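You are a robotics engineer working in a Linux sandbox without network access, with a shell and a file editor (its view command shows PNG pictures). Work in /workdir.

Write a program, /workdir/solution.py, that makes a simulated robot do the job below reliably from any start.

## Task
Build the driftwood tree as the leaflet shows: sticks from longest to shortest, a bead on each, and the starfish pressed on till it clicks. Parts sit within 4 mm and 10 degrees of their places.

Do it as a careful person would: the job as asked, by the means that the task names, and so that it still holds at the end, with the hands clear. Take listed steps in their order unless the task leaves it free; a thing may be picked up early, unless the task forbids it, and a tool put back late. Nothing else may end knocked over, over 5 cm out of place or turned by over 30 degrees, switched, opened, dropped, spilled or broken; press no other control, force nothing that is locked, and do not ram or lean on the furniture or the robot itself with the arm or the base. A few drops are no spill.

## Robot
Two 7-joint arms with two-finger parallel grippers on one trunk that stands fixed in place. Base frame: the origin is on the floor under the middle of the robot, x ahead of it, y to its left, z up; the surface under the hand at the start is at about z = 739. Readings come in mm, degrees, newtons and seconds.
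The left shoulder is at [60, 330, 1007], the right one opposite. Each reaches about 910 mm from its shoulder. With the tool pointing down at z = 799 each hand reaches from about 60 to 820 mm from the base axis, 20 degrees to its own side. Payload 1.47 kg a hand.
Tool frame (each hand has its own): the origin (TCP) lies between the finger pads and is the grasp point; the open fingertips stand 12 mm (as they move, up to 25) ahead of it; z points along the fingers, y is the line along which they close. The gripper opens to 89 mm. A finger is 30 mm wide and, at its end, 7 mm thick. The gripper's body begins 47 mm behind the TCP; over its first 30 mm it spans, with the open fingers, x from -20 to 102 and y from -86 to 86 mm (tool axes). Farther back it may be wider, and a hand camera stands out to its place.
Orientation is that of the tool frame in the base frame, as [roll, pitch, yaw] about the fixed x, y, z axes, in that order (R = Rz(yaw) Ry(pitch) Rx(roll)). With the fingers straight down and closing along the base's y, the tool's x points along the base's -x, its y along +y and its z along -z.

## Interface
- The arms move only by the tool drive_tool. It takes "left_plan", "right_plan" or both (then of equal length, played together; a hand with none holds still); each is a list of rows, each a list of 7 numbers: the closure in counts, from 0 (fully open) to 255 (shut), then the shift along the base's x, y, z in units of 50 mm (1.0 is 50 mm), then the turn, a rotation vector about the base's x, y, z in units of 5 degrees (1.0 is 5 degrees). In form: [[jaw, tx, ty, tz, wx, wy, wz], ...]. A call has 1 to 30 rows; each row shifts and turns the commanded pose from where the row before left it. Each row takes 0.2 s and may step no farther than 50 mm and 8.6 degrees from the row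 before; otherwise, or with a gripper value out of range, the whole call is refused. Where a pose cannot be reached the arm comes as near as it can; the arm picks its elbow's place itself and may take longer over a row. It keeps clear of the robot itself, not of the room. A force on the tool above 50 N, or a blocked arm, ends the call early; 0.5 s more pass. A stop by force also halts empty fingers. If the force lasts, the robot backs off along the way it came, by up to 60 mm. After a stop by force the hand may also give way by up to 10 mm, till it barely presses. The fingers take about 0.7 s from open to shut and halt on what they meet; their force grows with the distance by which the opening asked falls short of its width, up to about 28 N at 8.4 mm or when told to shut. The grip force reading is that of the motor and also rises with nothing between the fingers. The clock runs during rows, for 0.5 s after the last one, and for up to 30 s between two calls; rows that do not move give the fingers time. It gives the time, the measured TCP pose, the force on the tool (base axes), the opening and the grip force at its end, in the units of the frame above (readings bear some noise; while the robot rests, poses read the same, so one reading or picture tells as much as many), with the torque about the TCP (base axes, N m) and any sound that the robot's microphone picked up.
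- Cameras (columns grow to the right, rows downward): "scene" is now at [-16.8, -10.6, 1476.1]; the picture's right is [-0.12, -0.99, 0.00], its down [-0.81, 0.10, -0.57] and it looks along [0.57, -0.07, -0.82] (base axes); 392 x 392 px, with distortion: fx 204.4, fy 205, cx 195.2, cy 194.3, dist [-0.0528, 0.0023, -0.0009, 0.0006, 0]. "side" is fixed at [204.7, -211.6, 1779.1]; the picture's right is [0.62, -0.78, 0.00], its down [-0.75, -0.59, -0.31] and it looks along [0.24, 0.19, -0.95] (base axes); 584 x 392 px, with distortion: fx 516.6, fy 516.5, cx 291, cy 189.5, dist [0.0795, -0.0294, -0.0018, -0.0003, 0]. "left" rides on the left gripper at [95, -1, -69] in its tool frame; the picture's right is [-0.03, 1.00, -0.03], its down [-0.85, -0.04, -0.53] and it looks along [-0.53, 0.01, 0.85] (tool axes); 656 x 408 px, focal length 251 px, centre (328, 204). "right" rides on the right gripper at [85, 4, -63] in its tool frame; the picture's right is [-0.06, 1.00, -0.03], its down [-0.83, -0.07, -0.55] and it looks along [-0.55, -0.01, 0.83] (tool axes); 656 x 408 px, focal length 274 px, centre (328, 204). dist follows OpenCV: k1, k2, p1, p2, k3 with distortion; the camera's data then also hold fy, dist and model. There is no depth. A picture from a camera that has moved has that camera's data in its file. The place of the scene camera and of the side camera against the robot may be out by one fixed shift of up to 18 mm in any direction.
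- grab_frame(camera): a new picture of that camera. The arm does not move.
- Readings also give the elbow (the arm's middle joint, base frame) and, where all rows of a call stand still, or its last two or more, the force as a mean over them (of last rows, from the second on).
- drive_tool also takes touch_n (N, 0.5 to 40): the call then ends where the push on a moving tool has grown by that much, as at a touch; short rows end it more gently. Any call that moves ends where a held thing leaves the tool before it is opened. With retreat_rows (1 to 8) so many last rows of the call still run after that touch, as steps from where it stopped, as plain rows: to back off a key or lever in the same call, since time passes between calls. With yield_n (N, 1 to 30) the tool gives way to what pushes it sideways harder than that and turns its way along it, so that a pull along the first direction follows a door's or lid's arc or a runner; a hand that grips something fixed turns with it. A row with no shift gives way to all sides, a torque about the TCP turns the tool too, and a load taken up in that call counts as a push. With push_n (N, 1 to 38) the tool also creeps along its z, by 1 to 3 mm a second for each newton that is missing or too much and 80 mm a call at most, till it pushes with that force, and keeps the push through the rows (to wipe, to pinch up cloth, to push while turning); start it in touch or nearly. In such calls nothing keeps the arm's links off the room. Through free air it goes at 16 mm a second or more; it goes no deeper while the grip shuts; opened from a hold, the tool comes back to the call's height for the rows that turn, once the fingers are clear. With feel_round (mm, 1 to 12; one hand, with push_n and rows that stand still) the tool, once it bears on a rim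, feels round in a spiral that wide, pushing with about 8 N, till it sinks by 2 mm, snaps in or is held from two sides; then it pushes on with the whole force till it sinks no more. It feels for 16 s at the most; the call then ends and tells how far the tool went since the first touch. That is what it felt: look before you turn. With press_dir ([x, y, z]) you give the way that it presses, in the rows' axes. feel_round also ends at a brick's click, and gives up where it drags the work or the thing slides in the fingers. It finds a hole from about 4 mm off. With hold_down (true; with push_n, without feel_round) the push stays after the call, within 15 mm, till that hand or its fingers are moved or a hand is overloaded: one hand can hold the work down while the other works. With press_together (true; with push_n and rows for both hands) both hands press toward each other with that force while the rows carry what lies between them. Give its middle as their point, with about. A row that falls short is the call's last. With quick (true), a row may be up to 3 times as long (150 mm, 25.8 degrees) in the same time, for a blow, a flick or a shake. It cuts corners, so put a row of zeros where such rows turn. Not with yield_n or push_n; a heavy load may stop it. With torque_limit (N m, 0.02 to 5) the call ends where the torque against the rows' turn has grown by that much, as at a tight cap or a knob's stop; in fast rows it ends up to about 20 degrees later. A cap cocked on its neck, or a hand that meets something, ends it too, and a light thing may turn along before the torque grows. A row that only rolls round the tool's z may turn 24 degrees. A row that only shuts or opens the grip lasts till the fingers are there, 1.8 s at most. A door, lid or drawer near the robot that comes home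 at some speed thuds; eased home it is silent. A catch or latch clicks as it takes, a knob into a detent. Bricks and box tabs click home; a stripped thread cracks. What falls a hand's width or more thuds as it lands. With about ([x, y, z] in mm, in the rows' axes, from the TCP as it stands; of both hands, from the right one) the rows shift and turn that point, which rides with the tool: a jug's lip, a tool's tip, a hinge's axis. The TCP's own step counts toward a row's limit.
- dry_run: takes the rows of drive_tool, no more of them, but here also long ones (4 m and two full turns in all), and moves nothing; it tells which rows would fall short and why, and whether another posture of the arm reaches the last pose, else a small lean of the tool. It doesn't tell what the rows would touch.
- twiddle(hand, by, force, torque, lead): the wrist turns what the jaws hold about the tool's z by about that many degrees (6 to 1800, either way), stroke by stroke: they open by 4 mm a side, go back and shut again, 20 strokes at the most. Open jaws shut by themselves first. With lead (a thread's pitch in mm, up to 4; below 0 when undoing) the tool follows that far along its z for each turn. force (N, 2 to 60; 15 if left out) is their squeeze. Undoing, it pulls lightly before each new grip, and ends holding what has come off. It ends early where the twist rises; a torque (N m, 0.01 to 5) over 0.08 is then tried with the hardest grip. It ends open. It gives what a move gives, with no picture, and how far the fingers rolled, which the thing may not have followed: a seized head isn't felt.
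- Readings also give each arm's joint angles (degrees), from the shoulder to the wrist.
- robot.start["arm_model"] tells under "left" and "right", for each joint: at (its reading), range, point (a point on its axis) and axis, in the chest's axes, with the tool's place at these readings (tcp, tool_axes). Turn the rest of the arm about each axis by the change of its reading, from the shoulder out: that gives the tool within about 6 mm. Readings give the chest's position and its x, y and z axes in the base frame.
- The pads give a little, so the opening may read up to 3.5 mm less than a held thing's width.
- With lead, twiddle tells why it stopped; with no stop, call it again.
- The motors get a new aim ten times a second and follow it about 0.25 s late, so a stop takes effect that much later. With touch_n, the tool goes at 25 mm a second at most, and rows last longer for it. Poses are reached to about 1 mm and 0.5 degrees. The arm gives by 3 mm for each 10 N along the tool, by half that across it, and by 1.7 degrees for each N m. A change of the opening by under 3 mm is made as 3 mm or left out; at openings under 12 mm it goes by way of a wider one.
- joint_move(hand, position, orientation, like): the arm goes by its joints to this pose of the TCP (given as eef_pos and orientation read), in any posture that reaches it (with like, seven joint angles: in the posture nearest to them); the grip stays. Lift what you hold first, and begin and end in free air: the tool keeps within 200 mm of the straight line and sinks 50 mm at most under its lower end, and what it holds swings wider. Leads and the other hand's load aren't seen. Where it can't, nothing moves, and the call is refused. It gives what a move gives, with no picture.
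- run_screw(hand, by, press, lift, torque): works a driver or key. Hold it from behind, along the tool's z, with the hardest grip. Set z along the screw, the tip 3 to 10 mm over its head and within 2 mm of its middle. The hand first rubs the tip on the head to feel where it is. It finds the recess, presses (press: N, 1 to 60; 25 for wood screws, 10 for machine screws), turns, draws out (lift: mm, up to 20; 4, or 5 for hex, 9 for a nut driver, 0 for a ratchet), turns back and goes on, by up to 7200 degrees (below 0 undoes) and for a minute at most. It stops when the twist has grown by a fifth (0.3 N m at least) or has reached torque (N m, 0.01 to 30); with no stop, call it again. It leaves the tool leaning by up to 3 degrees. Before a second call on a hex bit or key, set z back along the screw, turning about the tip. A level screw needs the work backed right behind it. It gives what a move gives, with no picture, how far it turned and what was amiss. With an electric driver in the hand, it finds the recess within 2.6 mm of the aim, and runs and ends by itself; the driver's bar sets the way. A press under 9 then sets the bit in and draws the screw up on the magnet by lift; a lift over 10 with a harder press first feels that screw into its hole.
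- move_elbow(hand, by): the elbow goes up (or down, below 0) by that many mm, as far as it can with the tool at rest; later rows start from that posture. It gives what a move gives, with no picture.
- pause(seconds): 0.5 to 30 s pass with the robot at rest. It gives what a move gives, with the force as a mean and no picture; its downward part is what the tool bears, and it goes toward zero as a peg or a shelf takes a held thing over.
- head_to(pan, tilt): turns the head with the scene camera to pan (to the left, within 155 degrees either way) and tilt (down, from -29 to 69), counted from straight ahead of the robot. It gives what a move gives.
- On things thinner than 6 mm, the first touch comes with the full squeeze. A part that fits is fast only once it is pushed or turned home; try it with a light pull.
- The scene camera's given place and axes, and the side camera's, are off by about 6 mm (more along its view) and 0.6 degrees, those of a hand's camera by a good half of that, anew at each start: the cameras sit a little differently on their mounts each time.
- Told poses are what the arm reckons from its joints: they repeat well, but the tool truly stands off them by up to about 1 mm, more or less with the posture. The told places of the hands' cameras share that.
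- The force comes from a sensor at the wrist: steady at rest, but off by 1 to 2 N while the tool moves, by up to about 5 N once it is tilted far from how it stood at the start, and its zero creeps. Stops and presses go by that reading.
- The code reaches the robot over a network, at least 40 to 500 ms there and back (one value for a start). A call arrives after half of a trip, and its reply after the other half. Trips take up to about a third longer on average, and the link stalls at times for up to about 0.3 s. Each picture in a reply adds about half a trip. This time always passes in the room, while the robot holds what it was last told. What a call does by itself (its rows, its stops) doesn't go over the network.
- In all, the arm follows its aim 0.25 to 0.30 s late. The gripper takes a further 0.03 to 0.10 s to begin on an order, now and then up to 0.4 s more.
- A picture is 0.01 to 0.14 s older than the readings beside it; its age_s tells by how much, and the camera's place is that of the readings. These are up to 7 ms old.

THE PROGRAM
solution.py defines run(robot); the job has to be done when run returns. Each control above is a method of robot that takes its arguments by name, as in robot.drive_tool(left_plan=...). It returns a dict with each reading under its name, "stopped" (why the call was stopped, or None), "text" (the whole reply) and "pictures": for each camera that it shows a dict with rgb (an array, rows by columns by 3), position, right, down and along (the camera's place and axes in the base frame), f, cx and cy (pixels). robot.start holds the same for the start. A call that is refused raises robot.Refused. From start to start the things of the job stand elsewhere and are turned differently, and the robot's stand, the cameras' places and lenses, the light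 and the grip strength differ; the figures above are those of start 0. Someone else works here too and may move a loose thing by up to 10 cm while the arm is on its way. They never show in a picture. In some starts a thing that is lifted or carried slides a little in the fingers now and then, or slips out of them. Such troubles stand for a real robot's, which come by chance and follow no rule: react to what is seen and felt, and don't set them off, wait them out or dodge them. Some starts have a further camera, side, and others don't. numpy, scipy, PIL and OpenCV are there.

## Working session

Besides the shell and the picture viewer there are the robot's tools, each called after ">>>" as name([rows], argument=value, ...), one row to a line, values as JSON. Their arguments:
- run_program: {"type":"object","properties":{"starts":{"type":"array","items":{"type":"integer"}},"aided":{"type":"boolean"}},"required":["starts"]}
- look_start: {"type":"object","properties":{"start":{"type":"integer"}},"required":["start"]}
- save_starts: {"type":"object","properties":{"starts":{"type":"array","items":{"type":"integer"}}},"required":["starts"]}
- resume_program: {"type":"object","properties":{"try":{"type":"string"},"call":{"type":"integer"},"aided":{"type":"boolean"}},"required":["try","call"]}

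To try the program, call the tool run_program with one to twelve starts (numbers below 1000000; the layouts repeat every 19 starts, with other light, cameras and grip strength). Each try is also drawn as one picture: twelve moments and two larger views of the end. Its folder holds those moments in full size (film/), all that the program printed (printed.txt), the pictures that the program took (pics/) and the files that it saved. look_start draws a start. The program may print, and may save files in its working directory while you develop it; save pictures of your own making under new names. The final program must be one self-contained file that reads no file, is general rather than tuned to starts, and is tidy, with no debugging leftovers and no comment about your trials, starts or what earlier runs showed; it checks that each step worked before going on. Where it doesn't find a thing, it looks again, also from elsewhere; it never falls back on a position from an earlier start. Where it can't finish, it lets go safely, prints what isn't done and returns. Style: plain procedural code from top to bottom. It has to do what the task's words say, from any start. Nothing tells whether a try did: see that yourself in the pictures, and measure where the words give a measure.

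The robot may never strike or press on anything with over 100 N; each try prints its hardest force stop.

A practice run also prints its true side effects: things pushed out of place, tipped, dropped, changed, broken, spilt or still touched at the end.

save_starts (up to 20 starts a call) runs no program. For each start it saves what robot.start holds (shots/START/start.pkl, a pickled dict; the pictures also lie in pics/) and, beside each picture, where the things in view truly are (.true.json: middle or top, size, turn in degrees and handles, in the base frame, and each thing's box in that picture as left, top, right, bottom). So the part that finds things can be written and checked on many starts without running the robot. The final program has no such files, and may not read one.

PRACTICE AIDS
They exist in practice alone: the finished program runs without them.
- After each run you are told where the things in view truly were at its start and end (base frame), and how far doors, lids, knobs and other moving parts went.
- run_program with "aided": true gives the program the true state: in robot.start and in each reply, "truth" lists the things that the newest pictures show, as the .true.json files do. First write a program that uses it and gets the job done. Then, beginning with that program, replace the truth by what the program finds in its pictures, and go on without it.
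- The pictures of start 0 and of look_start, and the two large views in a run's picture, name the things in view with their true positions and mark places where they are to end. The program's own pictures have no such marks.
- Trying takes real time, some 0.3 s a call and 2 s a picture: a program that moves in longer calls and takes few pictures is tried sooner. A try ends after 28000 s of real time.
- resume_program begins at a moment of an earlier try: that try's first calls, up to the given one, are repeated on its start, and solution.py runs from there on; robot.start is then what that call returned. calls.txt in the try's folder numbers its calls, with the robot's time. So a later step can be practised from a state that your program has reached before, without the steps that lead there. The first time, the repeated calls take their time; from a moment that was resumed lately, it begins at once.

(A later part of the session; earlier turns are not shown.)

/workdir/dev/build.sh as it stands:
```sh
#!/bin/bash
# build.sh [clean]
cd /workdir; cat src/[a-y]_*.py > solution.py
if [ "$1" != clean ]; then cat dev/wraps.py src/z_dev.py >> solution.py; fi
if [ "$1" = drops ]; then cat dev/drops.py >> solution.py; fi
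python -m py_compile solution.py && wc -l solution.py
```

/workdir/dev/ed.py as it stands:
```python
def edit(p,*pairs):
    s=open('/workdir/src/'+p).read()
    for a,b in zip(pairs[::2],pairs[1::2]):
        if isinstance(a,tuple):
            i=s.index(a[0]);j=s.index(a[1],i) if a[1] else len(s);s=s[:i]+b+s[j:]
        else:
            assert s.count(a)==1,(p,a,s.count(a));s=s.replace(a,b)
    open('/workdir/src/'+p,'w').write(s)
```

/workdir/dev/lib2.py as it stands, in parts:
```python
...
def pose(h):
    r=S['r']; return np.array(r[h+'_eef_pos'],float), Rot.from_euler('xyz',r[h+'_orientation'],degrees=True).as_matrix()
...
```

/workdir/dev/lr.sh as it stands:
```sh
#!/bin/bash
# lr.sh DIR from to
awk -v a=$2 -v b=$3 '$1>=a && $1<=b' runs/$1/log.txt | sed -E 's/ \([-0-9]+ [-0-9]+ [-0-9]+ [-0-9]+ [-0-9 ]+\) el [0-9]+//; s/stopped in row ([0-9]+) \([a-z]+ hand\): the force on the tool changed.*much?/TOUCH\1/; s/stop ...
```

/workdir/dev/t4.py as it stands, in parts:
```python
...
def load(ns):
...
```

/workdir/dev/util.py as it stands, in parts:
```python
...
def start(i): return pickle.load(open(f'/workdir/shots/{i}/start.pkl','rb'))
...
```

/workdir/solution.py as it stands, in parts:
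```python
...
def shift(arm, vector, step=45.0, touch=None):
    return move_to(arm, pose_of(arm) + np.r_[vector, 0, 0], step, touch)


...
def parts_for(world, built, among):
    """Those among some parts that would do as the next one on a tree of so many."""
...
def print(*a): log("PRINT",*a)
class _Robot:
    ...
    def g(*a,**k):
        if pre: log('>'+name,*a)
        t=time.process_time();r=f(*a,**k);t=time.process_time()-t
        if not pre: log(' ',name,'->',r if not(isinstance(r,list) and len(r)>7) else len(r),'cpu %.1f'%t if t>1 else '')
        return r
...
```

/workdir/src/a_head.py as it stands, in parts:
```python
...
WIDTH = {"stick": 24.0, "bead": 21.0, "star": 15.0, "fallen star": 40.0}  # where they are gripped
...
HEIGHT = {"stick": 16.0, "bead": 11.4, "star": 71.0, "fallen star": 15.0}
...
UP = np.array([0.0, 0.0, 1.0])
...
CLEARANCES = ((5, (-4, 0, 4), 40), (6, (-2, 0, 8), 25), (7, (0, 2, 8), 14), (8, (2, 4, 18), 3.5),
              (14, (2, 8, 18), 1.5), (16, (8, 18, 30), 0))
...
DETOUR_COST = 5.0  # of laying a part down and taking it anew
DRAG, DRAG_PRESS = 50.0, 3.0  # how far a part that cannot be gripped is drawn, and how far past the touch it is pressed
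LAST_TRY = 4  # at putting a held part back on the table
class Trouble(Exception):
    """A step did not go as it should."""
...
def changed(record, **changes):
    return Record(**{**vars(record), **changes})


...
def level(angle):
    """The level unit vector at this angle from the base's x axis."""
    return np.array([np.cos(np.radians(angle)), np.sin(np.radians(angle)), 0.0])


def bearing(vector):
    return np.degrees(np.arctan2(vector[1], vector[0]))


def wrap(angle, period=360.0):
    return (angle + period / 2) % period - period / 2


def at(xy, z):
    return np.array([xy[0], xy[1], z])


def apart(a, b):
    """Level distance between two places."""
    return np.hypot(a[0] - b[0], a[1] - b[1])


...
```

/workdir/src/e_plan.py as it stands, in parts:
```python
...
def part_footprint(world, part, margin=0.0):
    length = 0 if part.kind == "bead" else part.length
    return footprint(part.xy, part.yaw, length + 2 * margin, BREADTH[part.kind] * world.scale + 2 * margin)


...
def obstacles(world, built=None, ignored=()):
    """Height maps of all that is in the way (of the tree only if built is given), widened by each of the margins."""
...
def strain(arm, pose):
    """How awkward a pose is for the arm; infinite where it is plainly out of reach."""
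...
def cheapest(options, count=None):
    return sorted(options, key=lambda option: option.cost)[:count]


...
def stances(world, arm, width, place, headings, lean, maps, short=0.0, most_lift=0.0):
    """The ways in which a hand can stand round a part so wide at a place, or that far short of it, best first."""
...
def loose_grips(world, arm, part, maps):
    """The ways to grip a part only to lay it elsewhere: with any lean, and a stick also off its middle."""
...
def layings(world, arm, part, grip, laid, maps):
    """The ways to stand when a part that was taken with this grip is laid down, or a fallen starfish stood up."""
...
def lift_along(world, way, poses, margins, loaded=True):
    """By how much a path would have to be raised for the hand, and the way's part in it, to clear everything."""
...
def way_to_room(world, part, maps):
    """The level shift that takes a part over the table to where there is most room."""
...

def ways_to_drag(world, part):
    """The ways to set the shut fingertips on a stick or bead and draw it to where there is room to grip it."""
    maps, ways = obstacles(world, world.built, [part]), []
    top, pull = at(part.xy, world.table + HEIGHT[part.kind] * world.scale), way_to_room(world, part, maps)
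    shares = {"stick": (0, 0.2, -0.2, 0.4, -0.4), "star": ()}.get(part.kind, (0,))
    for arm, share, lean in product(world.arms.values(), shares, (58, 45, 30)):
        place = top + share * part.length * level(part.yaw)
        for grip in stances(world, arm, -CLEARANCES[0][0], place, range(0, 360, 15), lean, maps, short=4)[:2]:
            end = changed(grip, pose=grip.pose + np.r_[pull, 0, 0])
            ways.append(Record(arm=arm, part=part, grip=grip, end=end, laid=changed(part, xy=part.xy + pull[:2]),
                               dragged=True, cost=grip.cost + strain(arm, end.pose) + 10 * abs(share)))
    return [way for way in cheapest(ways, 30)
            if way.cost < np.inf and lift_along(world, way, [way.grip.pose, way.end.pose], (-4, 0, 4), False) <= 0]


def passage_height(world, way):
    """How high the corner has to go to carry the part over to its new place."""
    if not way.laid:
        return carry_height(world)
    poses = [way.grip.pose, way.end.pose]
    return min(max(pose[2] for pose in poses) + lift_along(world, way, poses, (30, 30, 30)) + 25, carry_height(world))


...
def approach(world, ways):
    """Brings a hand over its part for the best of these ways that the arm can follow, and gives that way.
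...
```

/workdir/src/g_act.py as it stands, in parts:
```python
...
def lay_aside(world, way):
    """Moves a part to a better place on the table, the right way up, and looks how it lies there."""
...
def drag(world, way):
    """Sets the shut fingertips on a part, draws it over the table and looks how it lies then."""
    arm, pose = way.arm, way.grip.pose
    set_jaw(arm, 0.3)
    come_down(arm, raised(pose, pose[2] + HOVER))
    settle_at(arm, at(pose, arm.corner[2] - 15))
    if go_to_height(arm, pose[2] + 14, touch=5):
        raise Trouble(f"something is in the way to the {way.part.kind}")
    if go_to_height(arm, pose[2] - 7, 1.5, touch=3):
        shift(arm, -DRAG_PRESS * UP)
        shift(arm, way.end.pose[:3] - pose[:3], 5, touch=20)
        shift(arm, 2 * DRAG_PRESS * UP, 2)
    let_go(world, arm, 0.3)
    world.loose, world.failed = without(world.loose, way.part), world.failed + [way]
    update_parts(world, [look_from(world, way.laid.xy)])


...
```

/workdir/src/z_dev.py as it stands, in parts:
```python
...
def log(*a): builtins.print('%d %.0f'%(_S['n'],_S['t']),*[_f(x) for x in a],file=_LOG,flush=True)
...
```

```bash
cd /workdir && grep -h HOOK runs/063_start*/log.txt | cut -c1-170; for s in 148 143; do dev/lr.sh 063_start$s 30 210 110 | awk '/>drag/{n=0;print "--"} /mv/{n++; if(n>=4&&n<=7)print}'; done | cut -c1-90 | head -70
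```

```text
53 81 PRINT HOOK 6 45 pull-heading -180 pull-yaw 20 moved [-14.0, 48.5] of [-12.9, 48.3] bend -3.5 -3.14
72 111 PRINT HOOK 1 45 pull-heading 165 pull-yaw 50 moved [-28.4, -12.9] of [-48.3, -12.9] bend -0.88 0.59
90 140 PRINT HOOK 10 58 pull-heading -180 pull-yaw 60 moved [-12.3, 8.1] of [-43.3, 25.0] bend -6.61 -6.43
109 169 PRINT HOOK 3 58 pull-heading 150 pull-yaw 80 moved [8.3, 23.9] of [12.9, 48.3] bend -1.15 0.01
166 252 PRINT HOOK 5 30 pull-heading 180 pull-yaw -61 moved [-6.2, -7.1] of [-25.0, -43.3] bend 0.08 -0.5
185 283 PRINT HOOK 12 45 pull-heading -180 pull-yaw -23 moved [12.5, 15.3] of [25.0, 43.3] bend 4.68 4.38
204 316 PRINT HOOK 4 58 pull-heading 105 pull-yaw 20 moved [-12.0, 47.0] of [-12.9, 48.3] bend 3.54 2.85
53 84 PRINT HOOK 6 45 pull-heading -180 pull-yaw -9 moved [-12.3, 46.1] of [-12.9, 48.3] bend -3.07 -3.31
71 117 PRINT HOOK 1 45 pull-heading -180 pull-yaw 36 moved [-8.5, 0.8] of [-50.0, 0.0] bend -0.14 0.83
90 150 PRINT HOOK 10 58 pull-heading -165 pull-yaw -46 moved [10.5, -36.0] of [12.9, -48.3] bend -5.7 -6.53
109 184 PRINT HOOK 3 58 pull-heading -165 pull-yaw -3 moved [-24.9, 41.2] of [-25.0, 43.3] bend 0.18 0.71
--
43 69 mv l [554.8 229.8 763.8] -75 F (-0.2 -0.9 1.3) w 0.0 TOUCH14 
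44 70 mv l [554.8 229.7 763.8] -75 F (-2.7 -0.9 7.2) w 0.0 
45 72 mv l [542.8 275.0 764.2] -75 F (0.3 -3.9 6.3) w 0.0 
46 74 mv l [541.2 277.6 767.0] -75 F (-0.2 -1.1 0.9) w 0.0 
--
61 101 mv l [333.4 -99.1 758.7] 0 F (-0.6 -0.6 1.4) w 0.0 TOUCH14 
62 102 mv l [333.4 -99.0 758.6] 0 F (-1.9 2.0 7.9) w 0.0 
63 105 mv l [283.2 -100.2 755.9] 0 F (-0.8 -0.4 0.9) w 0.0 
64 106 mv l [283.2 -99.7 762.5] 0 F (-0.6 -0.2 1.1) w 0.0 
--
80 135 mv r [554.7 -121.2 764.0] 90 F (0.5 -0.7 0.4) w 0.0 TOUCH13 
81 136 mv r [554.8 -121.1 763.8] 90 F (-1.5 -1.8 6.4) w 0.0 
82 139 mv r [566.9 -166.4 764.1] 90 F (-3.0 1.1 8.1) w 0.0 
83 140 mv r [567.7 -169.4 766.5] 90 F (0.3 -0.2 -0.2) w 0.0 
--
99 168 mv l [285.6 -31.6 759.0] -75 F (-0.3 -1.3 1.4) w 0.0 TOUCH14 
100 169 mv l [285.6 -31.7 759.0] -75 F (-0.4 0.2 7.7) w 0.0 
101 172 mv l [259.7 9.6 759.4] -75 F (1.4 -3.8 7.0) w 0.0 
102 173 mv l [259.9 11.7 762.3] -75 F (-0.5 -1.3 1.2) w 0.0 
--
117 198 mv l [344.4 215.7 763.9] -60 F (-0.6 -0.9 0.7) w 0.0 TOUCH13 
118 199 mv l [344.6 215.6 763.7] -60 F (-5.9 2.5 15.9) w 0.0 
119 203 mv l [321.9 257.5 763.6] -60 F (-0.1 -1.6 8.5) w 0.0 
120 204 mv l [319.5 258.5 766.3] -60 F (-0.5 -0.6 0.5) w 0.0 
--
43 67 mv l [581.8 256.2 752.9] -75 F (0.0 0.0 0.1) w 0.0 TOUCH12 
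44 68 mv l [582.0 256.2 752.9] -75 F (-2.5 0.5 6.5) w 0.0 
45 70 mv l [569.9 302.2 752.9] -75 F (1.2 -1.9 5.0) w 0.0 
46 71 mv l [568.3 304.2 755.7] -75 F (0.2 0.0 -0.3) w 0.0 
--
62 96 mv r [460.1 -228.9 747.9] 30 F (0.3 0.3 0.4) w 0.0 TOUCH12 
63 97 mv r [460.2 -228.8 747.8] 30 F (-1.6 -0.8 7.4) w 0.0 
64 100 mv r [412.5 -241.7 745.2] 30 F (0.4 0.8 -0.3) w 0.0 
65 101 mv r [412.7 -241.7 750.7] 30 F (0.5 0.9 -0.6) w 0.0 
--
80 126 mv l [406.8 -31.9 753.4] -30 F (-0.1 0.1 0.4) w 0.0 TOUCH13 
81 126 mv l [407.2 -31.9 753.3] -29 F (-1.1 1.0 5.6) w 0.0 
82 129 mv l [363.8 -6.5 750.4] -30 F (0.4 0.1 -0.5) w 0.0 
83 130 mv l [363.8 -6.5 756.6] -30 F (0.3 0.1 -0.6) w 0.0 
--
98 152 mv l [607.5 11.5 762.6] -75 F (0.4 0.3 -0.3) w 0.0 
99 155 mv l [608.1 11.2 747.9] -75 F (0.6 0.5 0.3) w 0.0 TOUCH13 
100 156 mv l [608.1 10.9 747.8] -75 F (-1.1 2.0 5.2) w 0.0 
101 158 mv l [620.8 59.0 744.8] -75 F (0.3 0.3 -0.5) w 0.0 
--
116 180 mv l [335.9 202.1 1080.0] -45 F (0.6 0.5 -0.3) w 0.0 
117 182 mv l [380.0 209.9 1080.2] -120 F (0.3 1.0 -0.1) w 0.0 
118 183 mv l [379.8 210.2 1080.1] -120 F (0.4 0.5 0.0) w 88.9 
121 187 mv l [410.5 50.4 1080.1] -60 F (0.6 0.5 -0.5) w 88.9 
--
154 230 mv r [330.7 -259.5 762.1] 60 F (0.4 0.8 0.1) w 0.0 
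155 234 mv r [331.0 -260.6 747.7] 60 F (0.4 1.3 0.0) w 0.0 TOUCH12 
156 234 mv r [331.2 -260.5 747.5] 60 F (-6.4 -1.4 19.7) w 0.0 
157 239 mv r [305.5 -302.9 744.4] 60 F (0.9 1.2 0.1) w 0.0 
--
174 264 mv l [391.6 156.6 767.5] -120 F (0.4 0.5 0.0) w 0.0 
175 267 mv l [392.3 156.5 752.9] -120 F (0.7 0.5 0.4) w 0.0 TOUCH12 
176 268 mv l [392.1 156.4 752.7] -120 F (-1.6 1.4 8.6) w 0.0 
177 270 mv l [416.6 199.3 749.6] -120 F (0.6 0.4 0.3) w 0.0 
--
194 301 mv r [471.4 196.0 752.9] -1 F (-0.3 0.6 -0.1) w 0.0 TOUCH12 
195 302 mv r [471.6 196.3 752.8] -1 F (-1.7 -0.8 4.5) w 0.0 
196 305 mv r [460.4 242.5 752.8] -1 F (-0.8 -1.6 4.6) w 0.0 
197 306 mv r [457.9 243.3 755.8] -1 F (-0.1 0.5 -0.7) w 0.0 
```

```bash
cd /workdir && python - <<'E'
import sys;sys.path.insert(0,'dev')
from ed import edit
edit('e_plan.py',('def ways_to_drag(world, part):','def passage_height(world, way):'),'''def ways_to_drag(world, part):
    """The ways to draw a part to where there is room to grip it, with the shut fingertips hooked as far over it
    as they can get."""
    maps, ways = obstacles(world, world.built, [part]), []
    top, pull = at(part.xy, world.table + HEIGHT[part.kind] * world.scale), way_to_room(world, part, maps)
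    shares = {"stick": (0, 0.2, -0.2, 0.4, -0.4), "star": ()}.get(part.kind, (0,))
    for arm, share, lean, beyond in product(world.arms.values(), shares, (58, 40), (12, 8, 3, -4)):
        place = top + share * part.length * level(part.yaw) - beyond * pull / DRAG
        for grip in stances(world, arm, -CLEARANCES[0][0], place, bearing(-pull) + np.arange(-90, 91, 18), lean, maps):
            end = changed(grip, pose=grip.pose + np.r_[pull, 0, 0])
            poor_hold = 5 * abs(share) + abs(wrap(grip.pose[3] - bearing(-pull))) / 20 + 12 - beyond
            ways.append(Record(arm=arm, part=part, grip=grip, end=end, laid=changed(part, xy=part.xy + pull[:2]),
                               dragged=True, cost=grip.cost / 3 + strain(arm, end.pose) + poor_hold))
    return [way for way in cheapest(ways, 30)
            if way.cost < np.inf and lift_along(world, way, [way.grip.pose, way.end.pose], (-4, 0, 4), False) <= 0]


''')
edit('g_act.py','''        shift(arm, -DRAG_PRESS * UP)
        shift(arm, way.end.pose[:3] - pose[:3], 5, touch=20)
        shift(arm, 2 * DRAG_PRESS * UP, 2)
''','''        shift(arm, -DRAG_PRESS * UP)
    shift(arm, way.end.pose[:3] - pose[:3], 5, touch=20)
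    shift(arm, 2 * DRAG_PRESS * UP, 2)
''')
edit('a_head.py','50.0, 3.0','50.0, 2.0')
E
cat > dev/beside.py <<'E'

# hook: lays parts right beside the stone, drags them off, then stops
def choose_way(world):
    for n,angles in _TODO:
        parts=parts_for(world,n,world.loose)
        if not parts: print('HOOK lost',n);continue
        part=parts[-1];now=obstacles(world,0,[part]);way=None
        G=[(arm,g) for arm in world.arms.values() for g in loose_grips(world,arm,part,now)]
        for gap in (1,4,8,12):
          for a in angles:
            t=np.radians(a-world.stone.yaw);r=world.scale*(np.hypot(63*np.cos(t),54*np.sin(t))+WIDTH[part.kind]/2+1)+gap
            laid=changed(part,xy=world.stone.xy+r*level(a)[:2],yaw=a+90)
            if way or (obstacles(world,None,[part])[4][part_footprint(world,laid)]>0).any(): continue
            way=approach(world,[Record(arm=arm,part=part,grip=g,end=e,laid=laid,dragged=False,cost=g.cost+e.cost) for arm,g in G for e in layings(world,arm,part,g,laid,now)[:1]]);g0=gap
        if not way: print('HOOK no place',n);continue
        lay_aside(world,way);xy=way.laid.xy
        for k in range(3):
            part=min(parts_for(world,n,world.loose),key=lambda p:apart(p.xy,xy),default=None)
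            if not part or apart(part.xy,xy)>60: print('HOOK unseen',n);break
            print('HOOK',n,'gap',g0,'r',apart(part.xy,world.stone.xy),'bend',part.bend)
            if apart(part.xy,world.stone.xy)>105 or k==2: break
            way=approach(world,ways_to_drag(world,part))
            if not way: print('HOOK no drag');break
            print('HOOK   beyond',(way.grip.pose[:2]-part.xy)@(part.xy-way.laid.xy)/50,'lean',way.grip.pose[4],'off',wrap(way.grip.pose[3]-bearing(part.xy-way.laid.xy)),'cost',way.grip.cost)
            drag(world,way);xy=(part.xy+way.laid.xy)/2
    world.clicked=True;raise Trouble('hook done')
_TODO=iter([(6,(180,150,-150,90,-90)),(1,(120,-120,180,150,-150)),(10,(-90,90,-120,120,180)),(3,(-150,150,180,90,-90)),(5,(180,-90,90,150)),(12,(130,-130,180,90,-90))])
E
dev/build.sh && cat dev/beside.py >> solution.py && awk 'length>120' src/[a-y]_*.py
```

```text
1876 solution.py
```

>>> run_program(starts=[146,135], aided=true)

```text
start 146: the program ran to its end; ended at 515 s after 326 calls; force stops 0; side effects: none; picture: runs/064_start146/film.png
truly, at the start (base frame, mm): stone tree base middle [532.0, -32.0, 862.0], turned -80.0 degrees; driftwood stick middle [331.0, 162.0, 739.0], turned -103.0 degrees; sea glass bead middle [655.0, -127.0, 737.0], turned 19.0 degrees; driftwood stick middle [660.0, 142.0, 739.0], turned 86.0 degrees; sea glass bead middle [351.0, 6.0, 737.0], turned 152.0 degrees; driftwood stick middle [511.0, 191.0, 739.0], turned -89.0 degrees; sea glass bead middle [392.0, -80.0, 737.0], turned 148.0 degrees; driftwood stick middle [401.0, 114.0, 739.0], turned 79.0 degrees; sea glass bead middle [413.0, -135.0, 737.0], turned -52.0 degrees; driftwood stick middle [628.0, -243.0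, 739.0], turned 71.0 degrees; sea glass bead middle [303.0, -163.0, 737.0], turned -42.0 degrees; driftwood stick middle [590.0, 165.0, 739.0], turned 76.0 degrees; sea glass bead middle [430.0, -254.0, 737.0], turned -162.0 degrees; driftwood stick middle [521.0, -183.0, 739.0], turned 178.0 degrees; sea glass bead middle [458.0, -301.0, 737.0], turned 129.0 degrees; starfish topper middle [514.0, -312.0, 783.0], turned -155.0 degrees
truly, at the end (base frame, mm): stone tree base middle [533.0, -32.0, 862.0], turned -80.0 degrees; driftwood stick middle [331.0, 162.0, 739.0], turned -103.0 degrees; sea glass bead middle [469.0, -143.0, 737.0], turned 60.0 degrees; driftwood stick middle [660.0, 142.0, 739.0], turned 86.0 degrees; sea glass bead middle [351.0, 6.0, 737.0], turned 152.0 degrees; driftwood stick middle [511.0, 191.0, 739.0], turned -89.0 degrees; sea glass bead middle [392.0, -80.0, 737.0], turned 148.0 degrees; driftwood stick middle [401.0, 114.0, 739.0], turned 79.0 degrees; sea glass bead middle [413.0, -135.0, 737.0], turned -52.0 degrees; driftwood stick middle [628.0, -243.0, 739.0], turned 71.0 degrees; sea glass bead middle [351.0, -120.0, 737.0], turned -19.0 degrees; driftwood stick middle [575.0, -133.0, 739.0], turned -177.0 degrees; sea glass bead middle [430.0, -254.0, 737.0], turned -162.0 degrees; driftwood stick middle [515.0, -178.0, 739.0], turned -99.0 degrees; sea glass bead middle [458.0, -301.0, 737.0], turned 129.0 degrees; starfish topper middle [514.0, -312.0, 783.0], turned -155.0 degrees

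start 135: the program ran to its end; ended at 448 s after 272 calls; force stops 0; side effects: none; picture: runs/064_start135/film.png
truly, at the start (base frame, mm): stone tree base middle [541.0, 76.0, 865.0], turned -90.0 degrees; driftwood stick middle [332.0, 225.0, 749.0], turned -96.0 degrees; sea glass bead middle [504.0, -191.0, 746.0], turned 91.0 degrees; driftwood stick middle [499.0, 246.0, 749.0], turned -86.0 degrees; sea glass bead middle [372.0, -76.0, 746.0], turned 83.0 degrees; driftwood stick middle [666.0, -139.0, 749.0], turned -88.0 degrees; sea glass bead middle [315.0, 95.0, 746.0], turned 178.0 degrees; driftwood stick middle [595.0, -142.0, 749.0], turned 89.0 degrees; sea glass bead middle [444.0, -12.0, 746.0], turned 29.0 degrees; driftwood stick middle [631.0, 268.0, 748.0], turned 103.0 degrees; sea glass bead middle [437.0, 83.0, 746.0], turned -79.0 degrees; driftwood stick middle [446.0, 186.0, 749.0], turned -61.0 degrees; sea glass bead middle [405.0, -148.0, 746.0], turned -122.0 degrees; driftwood stick middle [587.0, 237.0, 749.0], turned -80.0 degrees; sea glass bead middle [389.0, -265.0, 746.0], turned 50.0 degrees; starfish topper middle [535.0, -91.0, 790.0], turned 58.0 degrees
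truly, at the end (base frame, mm): stone tree base middle [541.0, 76.0, 865.0], turned -90.0 degrees; driftwood stick middle [332.0, 225.0, 749.0], turned -96.0 degrees; sea glass bead middle [504.0, -191.0, 746.0], turned 91.0 degrees; driftwood stick middle [499.0, 246.0, 749.0], turned -86.0 degrees; sea glass bead middle [432.0, 126.0, 746.0], turned 143.0 degrees; driftwood stick middle [666.0, -139.0, 749.0], turned -88.0 degrees; sea glass bead middle [315.0, 95.0, 746.0], turned 178.0 degrees; driftwood stick middle [544.0, -31.0, 749.0], turned 18.0 degrees; sea glass bead middle [442.0, -12.0, 746.0], turned 33.0 degrees; driftwood stick middle [631.0, 268.0, 748.0], turned 103.0 degrees; sea glass bead middle [437.0, 83.0, 746.0], turned -79.0 degrees; driftwood stick middle [446.0, 186.0, 749.0], turned -61.0 degrees; sea glass bead middle [553.0, 202.0, 746.0], turned -147.0 degrees; driftwood stick middle [445.0, 22.0, 749.0], turned -60.0 degrees; sea glass bead middle [469.0, 59.0, 746.0], turned 96.0 degrees; starfish topper middle [535.0, -91.0, 790.0], turned 58.0 degrees
```

```bash
cd /workdir; grep -h PRINT runs/064_start*/log.txt | cut -c1-120
```

```text
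58 90 PRINT HOOK 6 gap 1 r 78.82 bend -3.41
60 94 PRINT HOOK   beyond 12.0 lean 58.0 off -36.0 cost 0.17
75 120 PRINT HOOK 6 gap 1 r 106.46 bend -3.48
101 159 PRINT HOOK 1 gap 1 r 67.47 bend 0.02
104 169 PRINT HOOK   beyond -4.0 lean 58.0 off -36.0 cost 1.86
121 194 PRINT HOOK 1 gap 1 r 69.06 bend -0.61
123 198 PRINT HOOK   beyond -4.0 lean 58.0 off -0.0 cost 3.56
139 223 PRINT HOOK 1 gap 1 r 74.44 bend 0.37
139 223 PRINT HOOK no place 10
165 269 PRINT HOOK 3 gap 8 r 77.64 bend -1.22
168 276 PRINT HOOK   beyond 3.0 lean 58.0 off 0.0 cost 2.46
184 302 PRINT HOOK 3 gap 8 r 119.88 bend 1.06
209 345 PRINT HOOK 5 gap 8 r 84.15 bend -0.67
211 350 PRINT HOOK   beyond 8.0 lean 58.0 off 18.0 cost 15.06
227 375 PRINT HOOK 5 gap 8 r 127.16 bend 0.75
251 413 PRINT HOOK 12 gap 8 r 85.26 bend 4.22
253 418 PRINT HOOK   beyond 12.0 lean 58.0 off 0.0 cost 1.71
269 445 PRINT HOOK 12 gap 8 r 110.51 bend 4.41
269 445 PRINT Setback: hook done.
270 447 PRINT The tree is built.
43 67 PRINT Setback: the arm fell short of a pose.
99 155 PRINT HOOK 1 gap 4 r 79.77 bend 0.1
101 159 PRINT HOOK   beyond -4.0 lean 58.0 off 0.0 cost 2.02
117 187 PRINT HOOK 1 gap 4 r 87.51 bend 1.79
120 195 PRINT HOOK   beyond 8.0 lean 58.0 off -90.0 cost 3.57
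136 223 PRINT HOOK 1 gap 4 r 129.49 bend 0.07
161 270 PRINT HOOK 10 gap 8 r 89.81 bend -5.66
164 276 PRINT HOOK   beyond 12.0 lean 40.0 off -72.0 cost 2.44
180 303 PRINT HOOK 10 gap 8 r 109.1 bend -6.35
196 332 PRINT Setback: the arm fell short of a pose.
206 332 PRINT Setback: the arm finds no way to lay the bead down.
207 335 PRINT Setback: the arm fell short of a pose.
208 337 PRINT Setback: the arm fell short of a pose.
246 396 PRINT Setback: the bead is no longer where it was.
292 466 PRINT Setback: the fingers are empty.
324 509 PRINT Setback: hook done.
325 514 PRINT The tree is built.
```

```bash
cd /workdir && f=runs/064_start146/log.txt; awk '$1>=34 && $1<=44' $f | grep -v -e rest -e truth -e "^[0-9]* [0-9]*     {" | sed -E 's/F \([^)]*\)//; s/part=\{[^}]*\}//; s/,//g' | cut -c1-330 | tail -9; echo; awk '$1>=180 && $1<=214' $f | grep -v -e rest -e truth | sed -E 's/F \([^)]*\)//; s/part=\{[^}]*\}//; s/,//g' | cut -c1-300 | awk '!/DRY/ || n++<1'; python - <<'E'
import pickle
s=pickle.load(open('/workdir/shots/148/start.pkl','rb'));print(s['arm_model']['right']['range'])
E
```

```text
35 58     mv r [390.3 74.9 1064.2] 78  w 88.8 (84 -25 -34 139 50 16 -75) el 1289  
36 58 >lay_aside  {arm=right  grip={cost=1.92 pose=[390.4 74.2 732.4 77.8 58.0] short=41.3 opening=41.73 lift=0.0} end={cost=25.53 pose=[444.6 -29.9 732.4 60.0 58.0] short=41.3 opening=31.73 lift=0.0} dragged=False cost=27.46}
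37 60     mv r [390.6 74.7 812.1] 78  w 46.4 (162 -23 -119 136 128 21 -168) el 1265  
39 62   check_from_above -> None 
41 64     mv r [391.5 73.2 796.9] 77  w 42.4 (164 -26 -122 135 130 22 -172) el 1258  
43 67     mv r [391.4 72.1 760.8] 77  w 42.4 (175 -28 -134 134 130 27 -174) el 1245  {'right hand out of reach approached as far as the arm can': 'row 2 (row 2: joint 1 7 at its end (1 is at the shoulder); short by 18.0 mm and 0.0 degrees)'}
43 67 PRINT Setback: the arm fell short of a pose.
43 67 >make_safe 
44 69     mv r [391.4 71.9 1023.7] 77  w 42.4 (155 35 -125 138 96 58 -98) el 1262  

180 303 PRINT HOOK 10 gap 8 r 109.1 bend -6.35
181 309     mv r [399.1 -469.7 1063.7] 0  w 88.8 (-26 -41 -2 141 14 56 -34) el 1261  
182 312     mv l [303.6 -162.6 1063.8] -75  w 88.3 (96 -19 -27 140 37 -1 -47) el 1299  
183 312 >lay_aside  {arm=left  grip={cost=0.86 pose=[303.3 -162.4 732.4 -75.0 58.0] short=0.0 opening=38.51 lift=0.0} end={cost=40.58 pose=[457.5 -32.7 732.4 0.0 58.0] short=0.0 opening=27.51 lift=0.0} dragged=False cost=41.44}
184 314     mv l [302.8 -162.2 812.5] -75  w 43.2 (175 -60 -108 146 18 -50 -69) el 1135  
186 316   check_from_above -> None 
188 318     mv l [302.6 -162.4 797.8] -75  w 38.4 (175 -66 -108 145 18 -52 -75) el 1107  
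190 323     mv l [302.5 -162.6 742.1] -75  w 38.4 (175 -82 -112 141 12 -56 -86) el 1023  
191 326     mv l [303.0 -162.8 730.0] -75  w 38.4 (175 -85 -113 140 11 -57 -87) el 1011 stopped in row 12 (left hand): the force on the tool changed by as muc 
192 326     mv l [303.0 -162.7 731.1] -75  w 38.4 (175 -85 -113 140 11 -57 -87) el 1011  
193 328     mv l [303.0 -162.8 731.2] -75  w 23.6 (175 -85 -113 140 11 -57 -87) el 1011  
194 329     mv l [302.6 -162.5 756.4] -75  w 23.6 (174 -81 -109 142 15 -56 -86) el 1035  
195 330     mv l [303.0 -162.6 798.8] -75  w 23.6 (172 -75 -103 144 23 -55 -86) el 1070  
196 332     mv l [349.6 -122.0 798.9] -53  w 23.6 (175 -115 -87 138 17 -90 -113) el 882  {'left hand out of reach approached as far as the arm can': 'row 4 (row 4: joint 1 2 at its end (1 is at the shoulder); short by 17.0 mm and 8.0 degrees)'}
196 332 PRINT Setback: the arm fell short of a pose.
196 332 >make_safe 
196 332 >put_back  {arm=left  z=731.18 lean=58.0 short=0.0 on_rod=False tries=0}
197 332   DRY {'left hand would fall short': 'row 1 (row 1: joint 1 at its end (1 is at the shoulder); short by 214.0 mm and 0.0 degrees; another posture of the arm reaches the last pose)'}
206 332 PRINT Setback: the arm finds no way to lay the bead down.
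206 332 >make_safe 
206 332 >put_back  {arm=left  z=731.18 lean=58.0 short=0.0 on_rod=False tries=1}
207 335     mv l [350.8 -120.8 809.1] -53  w 23.6 (175 -105 -90 139 22 -88 -104) el 926  {'left hand out of reach approached as far as the arm can': 'row 1 (row 1: joint 1 at its end (1 is at the shoulder); short by 34.0 mm and 0.0 degrees)'}
207 335 PRINT Setback: the arm fell short of a pose.
207 335 >make_safe 
207 335 >put_back  {arm=left  z=731.18 lean=58.0 short=0.0 on_rod=False tries=2}
208 337     mv l [351.7 -119.9 818.2] -53  w 23.6 (175 -102 -90 140 24 -87 -101) el 945  {'left hand out of reach approached as far as the arm can': 'row 1 (row 1: joint 1 at its end (1 is at the shoulder); short by 33.0 mm and 0.0 degrees)'}
208 337 PRINT Setback: the arm fell short of a pose.
208 337 >make_safe 
208 337 >put_back  {arm=left  z=731.18 lean=58.0 short=0.0 on_rod=False tries=3}
209 341     mv l [351.7 -119.9 732.2] -53  w 23.6 (175 -100 -107 137 11 -81 -90) el 938  
210 342     mv l [351.7 -119.9 732.4] -53  w 31.6 (175 -100 -107 137 11 -81 -90) el 938  
211 343     mv l [351.1 -119.7 752.4] -53  w 31.6 (175 -99 -104 139 14 -82 -92) el 945  
212 346     mv l [351.7 -120.2 1062.9] -53  w 31.6 (162 -46 -64 126 79 -61 -96) el 1224  
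213 351     mv l [365.0 195.1 1064.5] -120  w 31.6 (40 -27 -23 121 11 87 -101) el 1290  
214 352     mv l [364.9 195.2 1064.5] -120  w 88.8 (40 -27 -23 121 11 87 -101) el 1290  
[[-175.0, 175.0], [-116.0, 118.0], [-175.0, 175.0], [-3.0, 181.0], [-175.0, 175.0], [-95.0, 178.0], [-175.0, 175.0]]
```

```bash
cd /workdir && cat > dev/shortstat.py <<'E'
import re,glob,collections
C=collections.Counter();rows=[]
for f in sorted(glob.glob('/workdir/runs/0[3-9]*_start*/log.txt')):
    cur=None
    for l in open(f):
        m=re.search(r'>(add_to_tree|lay_aside|make_safe|turn_over|drag|tip_over)',l)
        if m:
            cur=None
            if m[1] in('add_to_tree','lay_aside'): cur=dict(f=f.split('/')[3],n=l.split()[0],k=m[1],J=[],short=None,held=False);rows.append(cur)
        elif cur and ' mv ' in l and cur['short'] is None:
            j=re.search(r'\(([-0-9 ]+)\) el',l)
            if j: cur['J'].append(list(map(int,j[1].split())))
            if 'out of reach' in l: cur['short']=(len(cur['J']),re.search(r"can': '(.*?)(\(1 is|;|')",l)[1][-32:])
rows=[r for r in rows if len(r['J'])>1 or r['short']]
for r in rows:
    j=r['J'][min(1,len(r['J'])-1)];m=max(abs(j[i]) for i in(0,2,4,6))
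    C[('<150' if m<150 else '<165' if m<165 else '<173' if m<173 else 'lim'),bool(r['short'])]+=1
print(len(rows),sorted(C.items()))
for r in rows:
    if r['short']: print(r['f'],r['n'],r['k'][:3],r['short'],r['J'][0],r['J'][-1])
E
python dev/shortstat.py | cut -c1-190 | tail -32
```

```text
1100 [(('<150', False), 979), (('<150', True), 3), (('<165', False), 75), (('<165', True), 4), (('<173', False), 8), (('<173', True), 1), (('lim', False), 28), (('lim', True), 2)]
031_start36 140 add (4, '8 (row 8: joint 1, 7 at its end ') [151, -22, -101, 142, 114, 19, -157] [175, -30, -129, 138, 123, 25, -175]
044_start1024 120 add (5, ' (row 11: joint 1, 7 at its end ') [153, -17, -104, 142, 111, 22, -152] [175, -31, -129, 137, 123, 24, -175]
047_start112 153 add (5, ' (row 10: joint 1, 7 at its end ') [152, -19, -103, 142, 113, 21, -155] [174, -31, -129, 137, 122, 25, -175]
047_start120 61 add (10, 'ow 4 (row 4: joint 1 at its end ') [-64, -45, 103, 139, -5, 59, 120] [175, -72, -93, 36, -18, 116, -92]
050_start119 449 add (9, ' (row 14: joint 5, 6 at its end ') [174, -39, -118, 151, 11, -50, -42] [30, 26, 12, 59, 175, -94, -111]
050_start120 404 add (10, '12 (row 12: the arm is stretched') [94, 55, -49, 106, -22, -25, 60] [49, 52, 17, 22, -10, 103, -57]
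055_start302 154 add (5, '9 (row 9: joint 1, 7 at its end ') [155, -16, -105, 142, 112, 23, -153] [175, -31, -128, 137, 123, 24, -175]
055_start310 181 add (10, 'ow 2 (row 2: joint 6 at its end ') [-22, 36, 14, 99, 36, 84, -141] [67, 63, -23, 27, 143, -95, -87]
064_start146 36 lay (3, '2 (row 2: joint 1, 7 at its end ') [162, -23, -119, 136, 128, 21, -168] [175, -28, -134, 134, 130, 27, -174]
064_start146 183 lay (9, '4 (row 4: joint 1, 2 at its end ') [175, -60, -108, 146, 18, -50, -69] [175, -115, -87, 138, 17, -90, -113]
```

```bash
cd /workdir && cp -r src src_bak13 && dev/build.sh clean && awk 'length>120' solution.py; cp solution.py clean_065.py; python - <<'E'
import ast,re,collections
s=open('/workdir/solution.py').read();t=ast.parse(s)
names=collections.Counter(n.id for n in ast.walk(t) if isinstance(n,ast.Name) and isinstance(n.ctx,ast.Load))
defs=[n.name for n in t.body if isinstance(n,(ast.FunctionDef,ast.ClassDef))]+[x.id for n in t.body if isinstance(n,ast.Assign) for x in ast.walk(n.targets[0]) if isinstance(x,ast.Name)]
print('unused:',[d for d in defs if not names[d]], 'dups:',[d for d,c in collections.Counter(defs).items() if c>1])
print(re.findall(r'truth|open\(|pickle|imwrite|TODO|start \d+',s))
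E
```

```text
1797 solution.py
unused: ['run'] dups: []
[]
```

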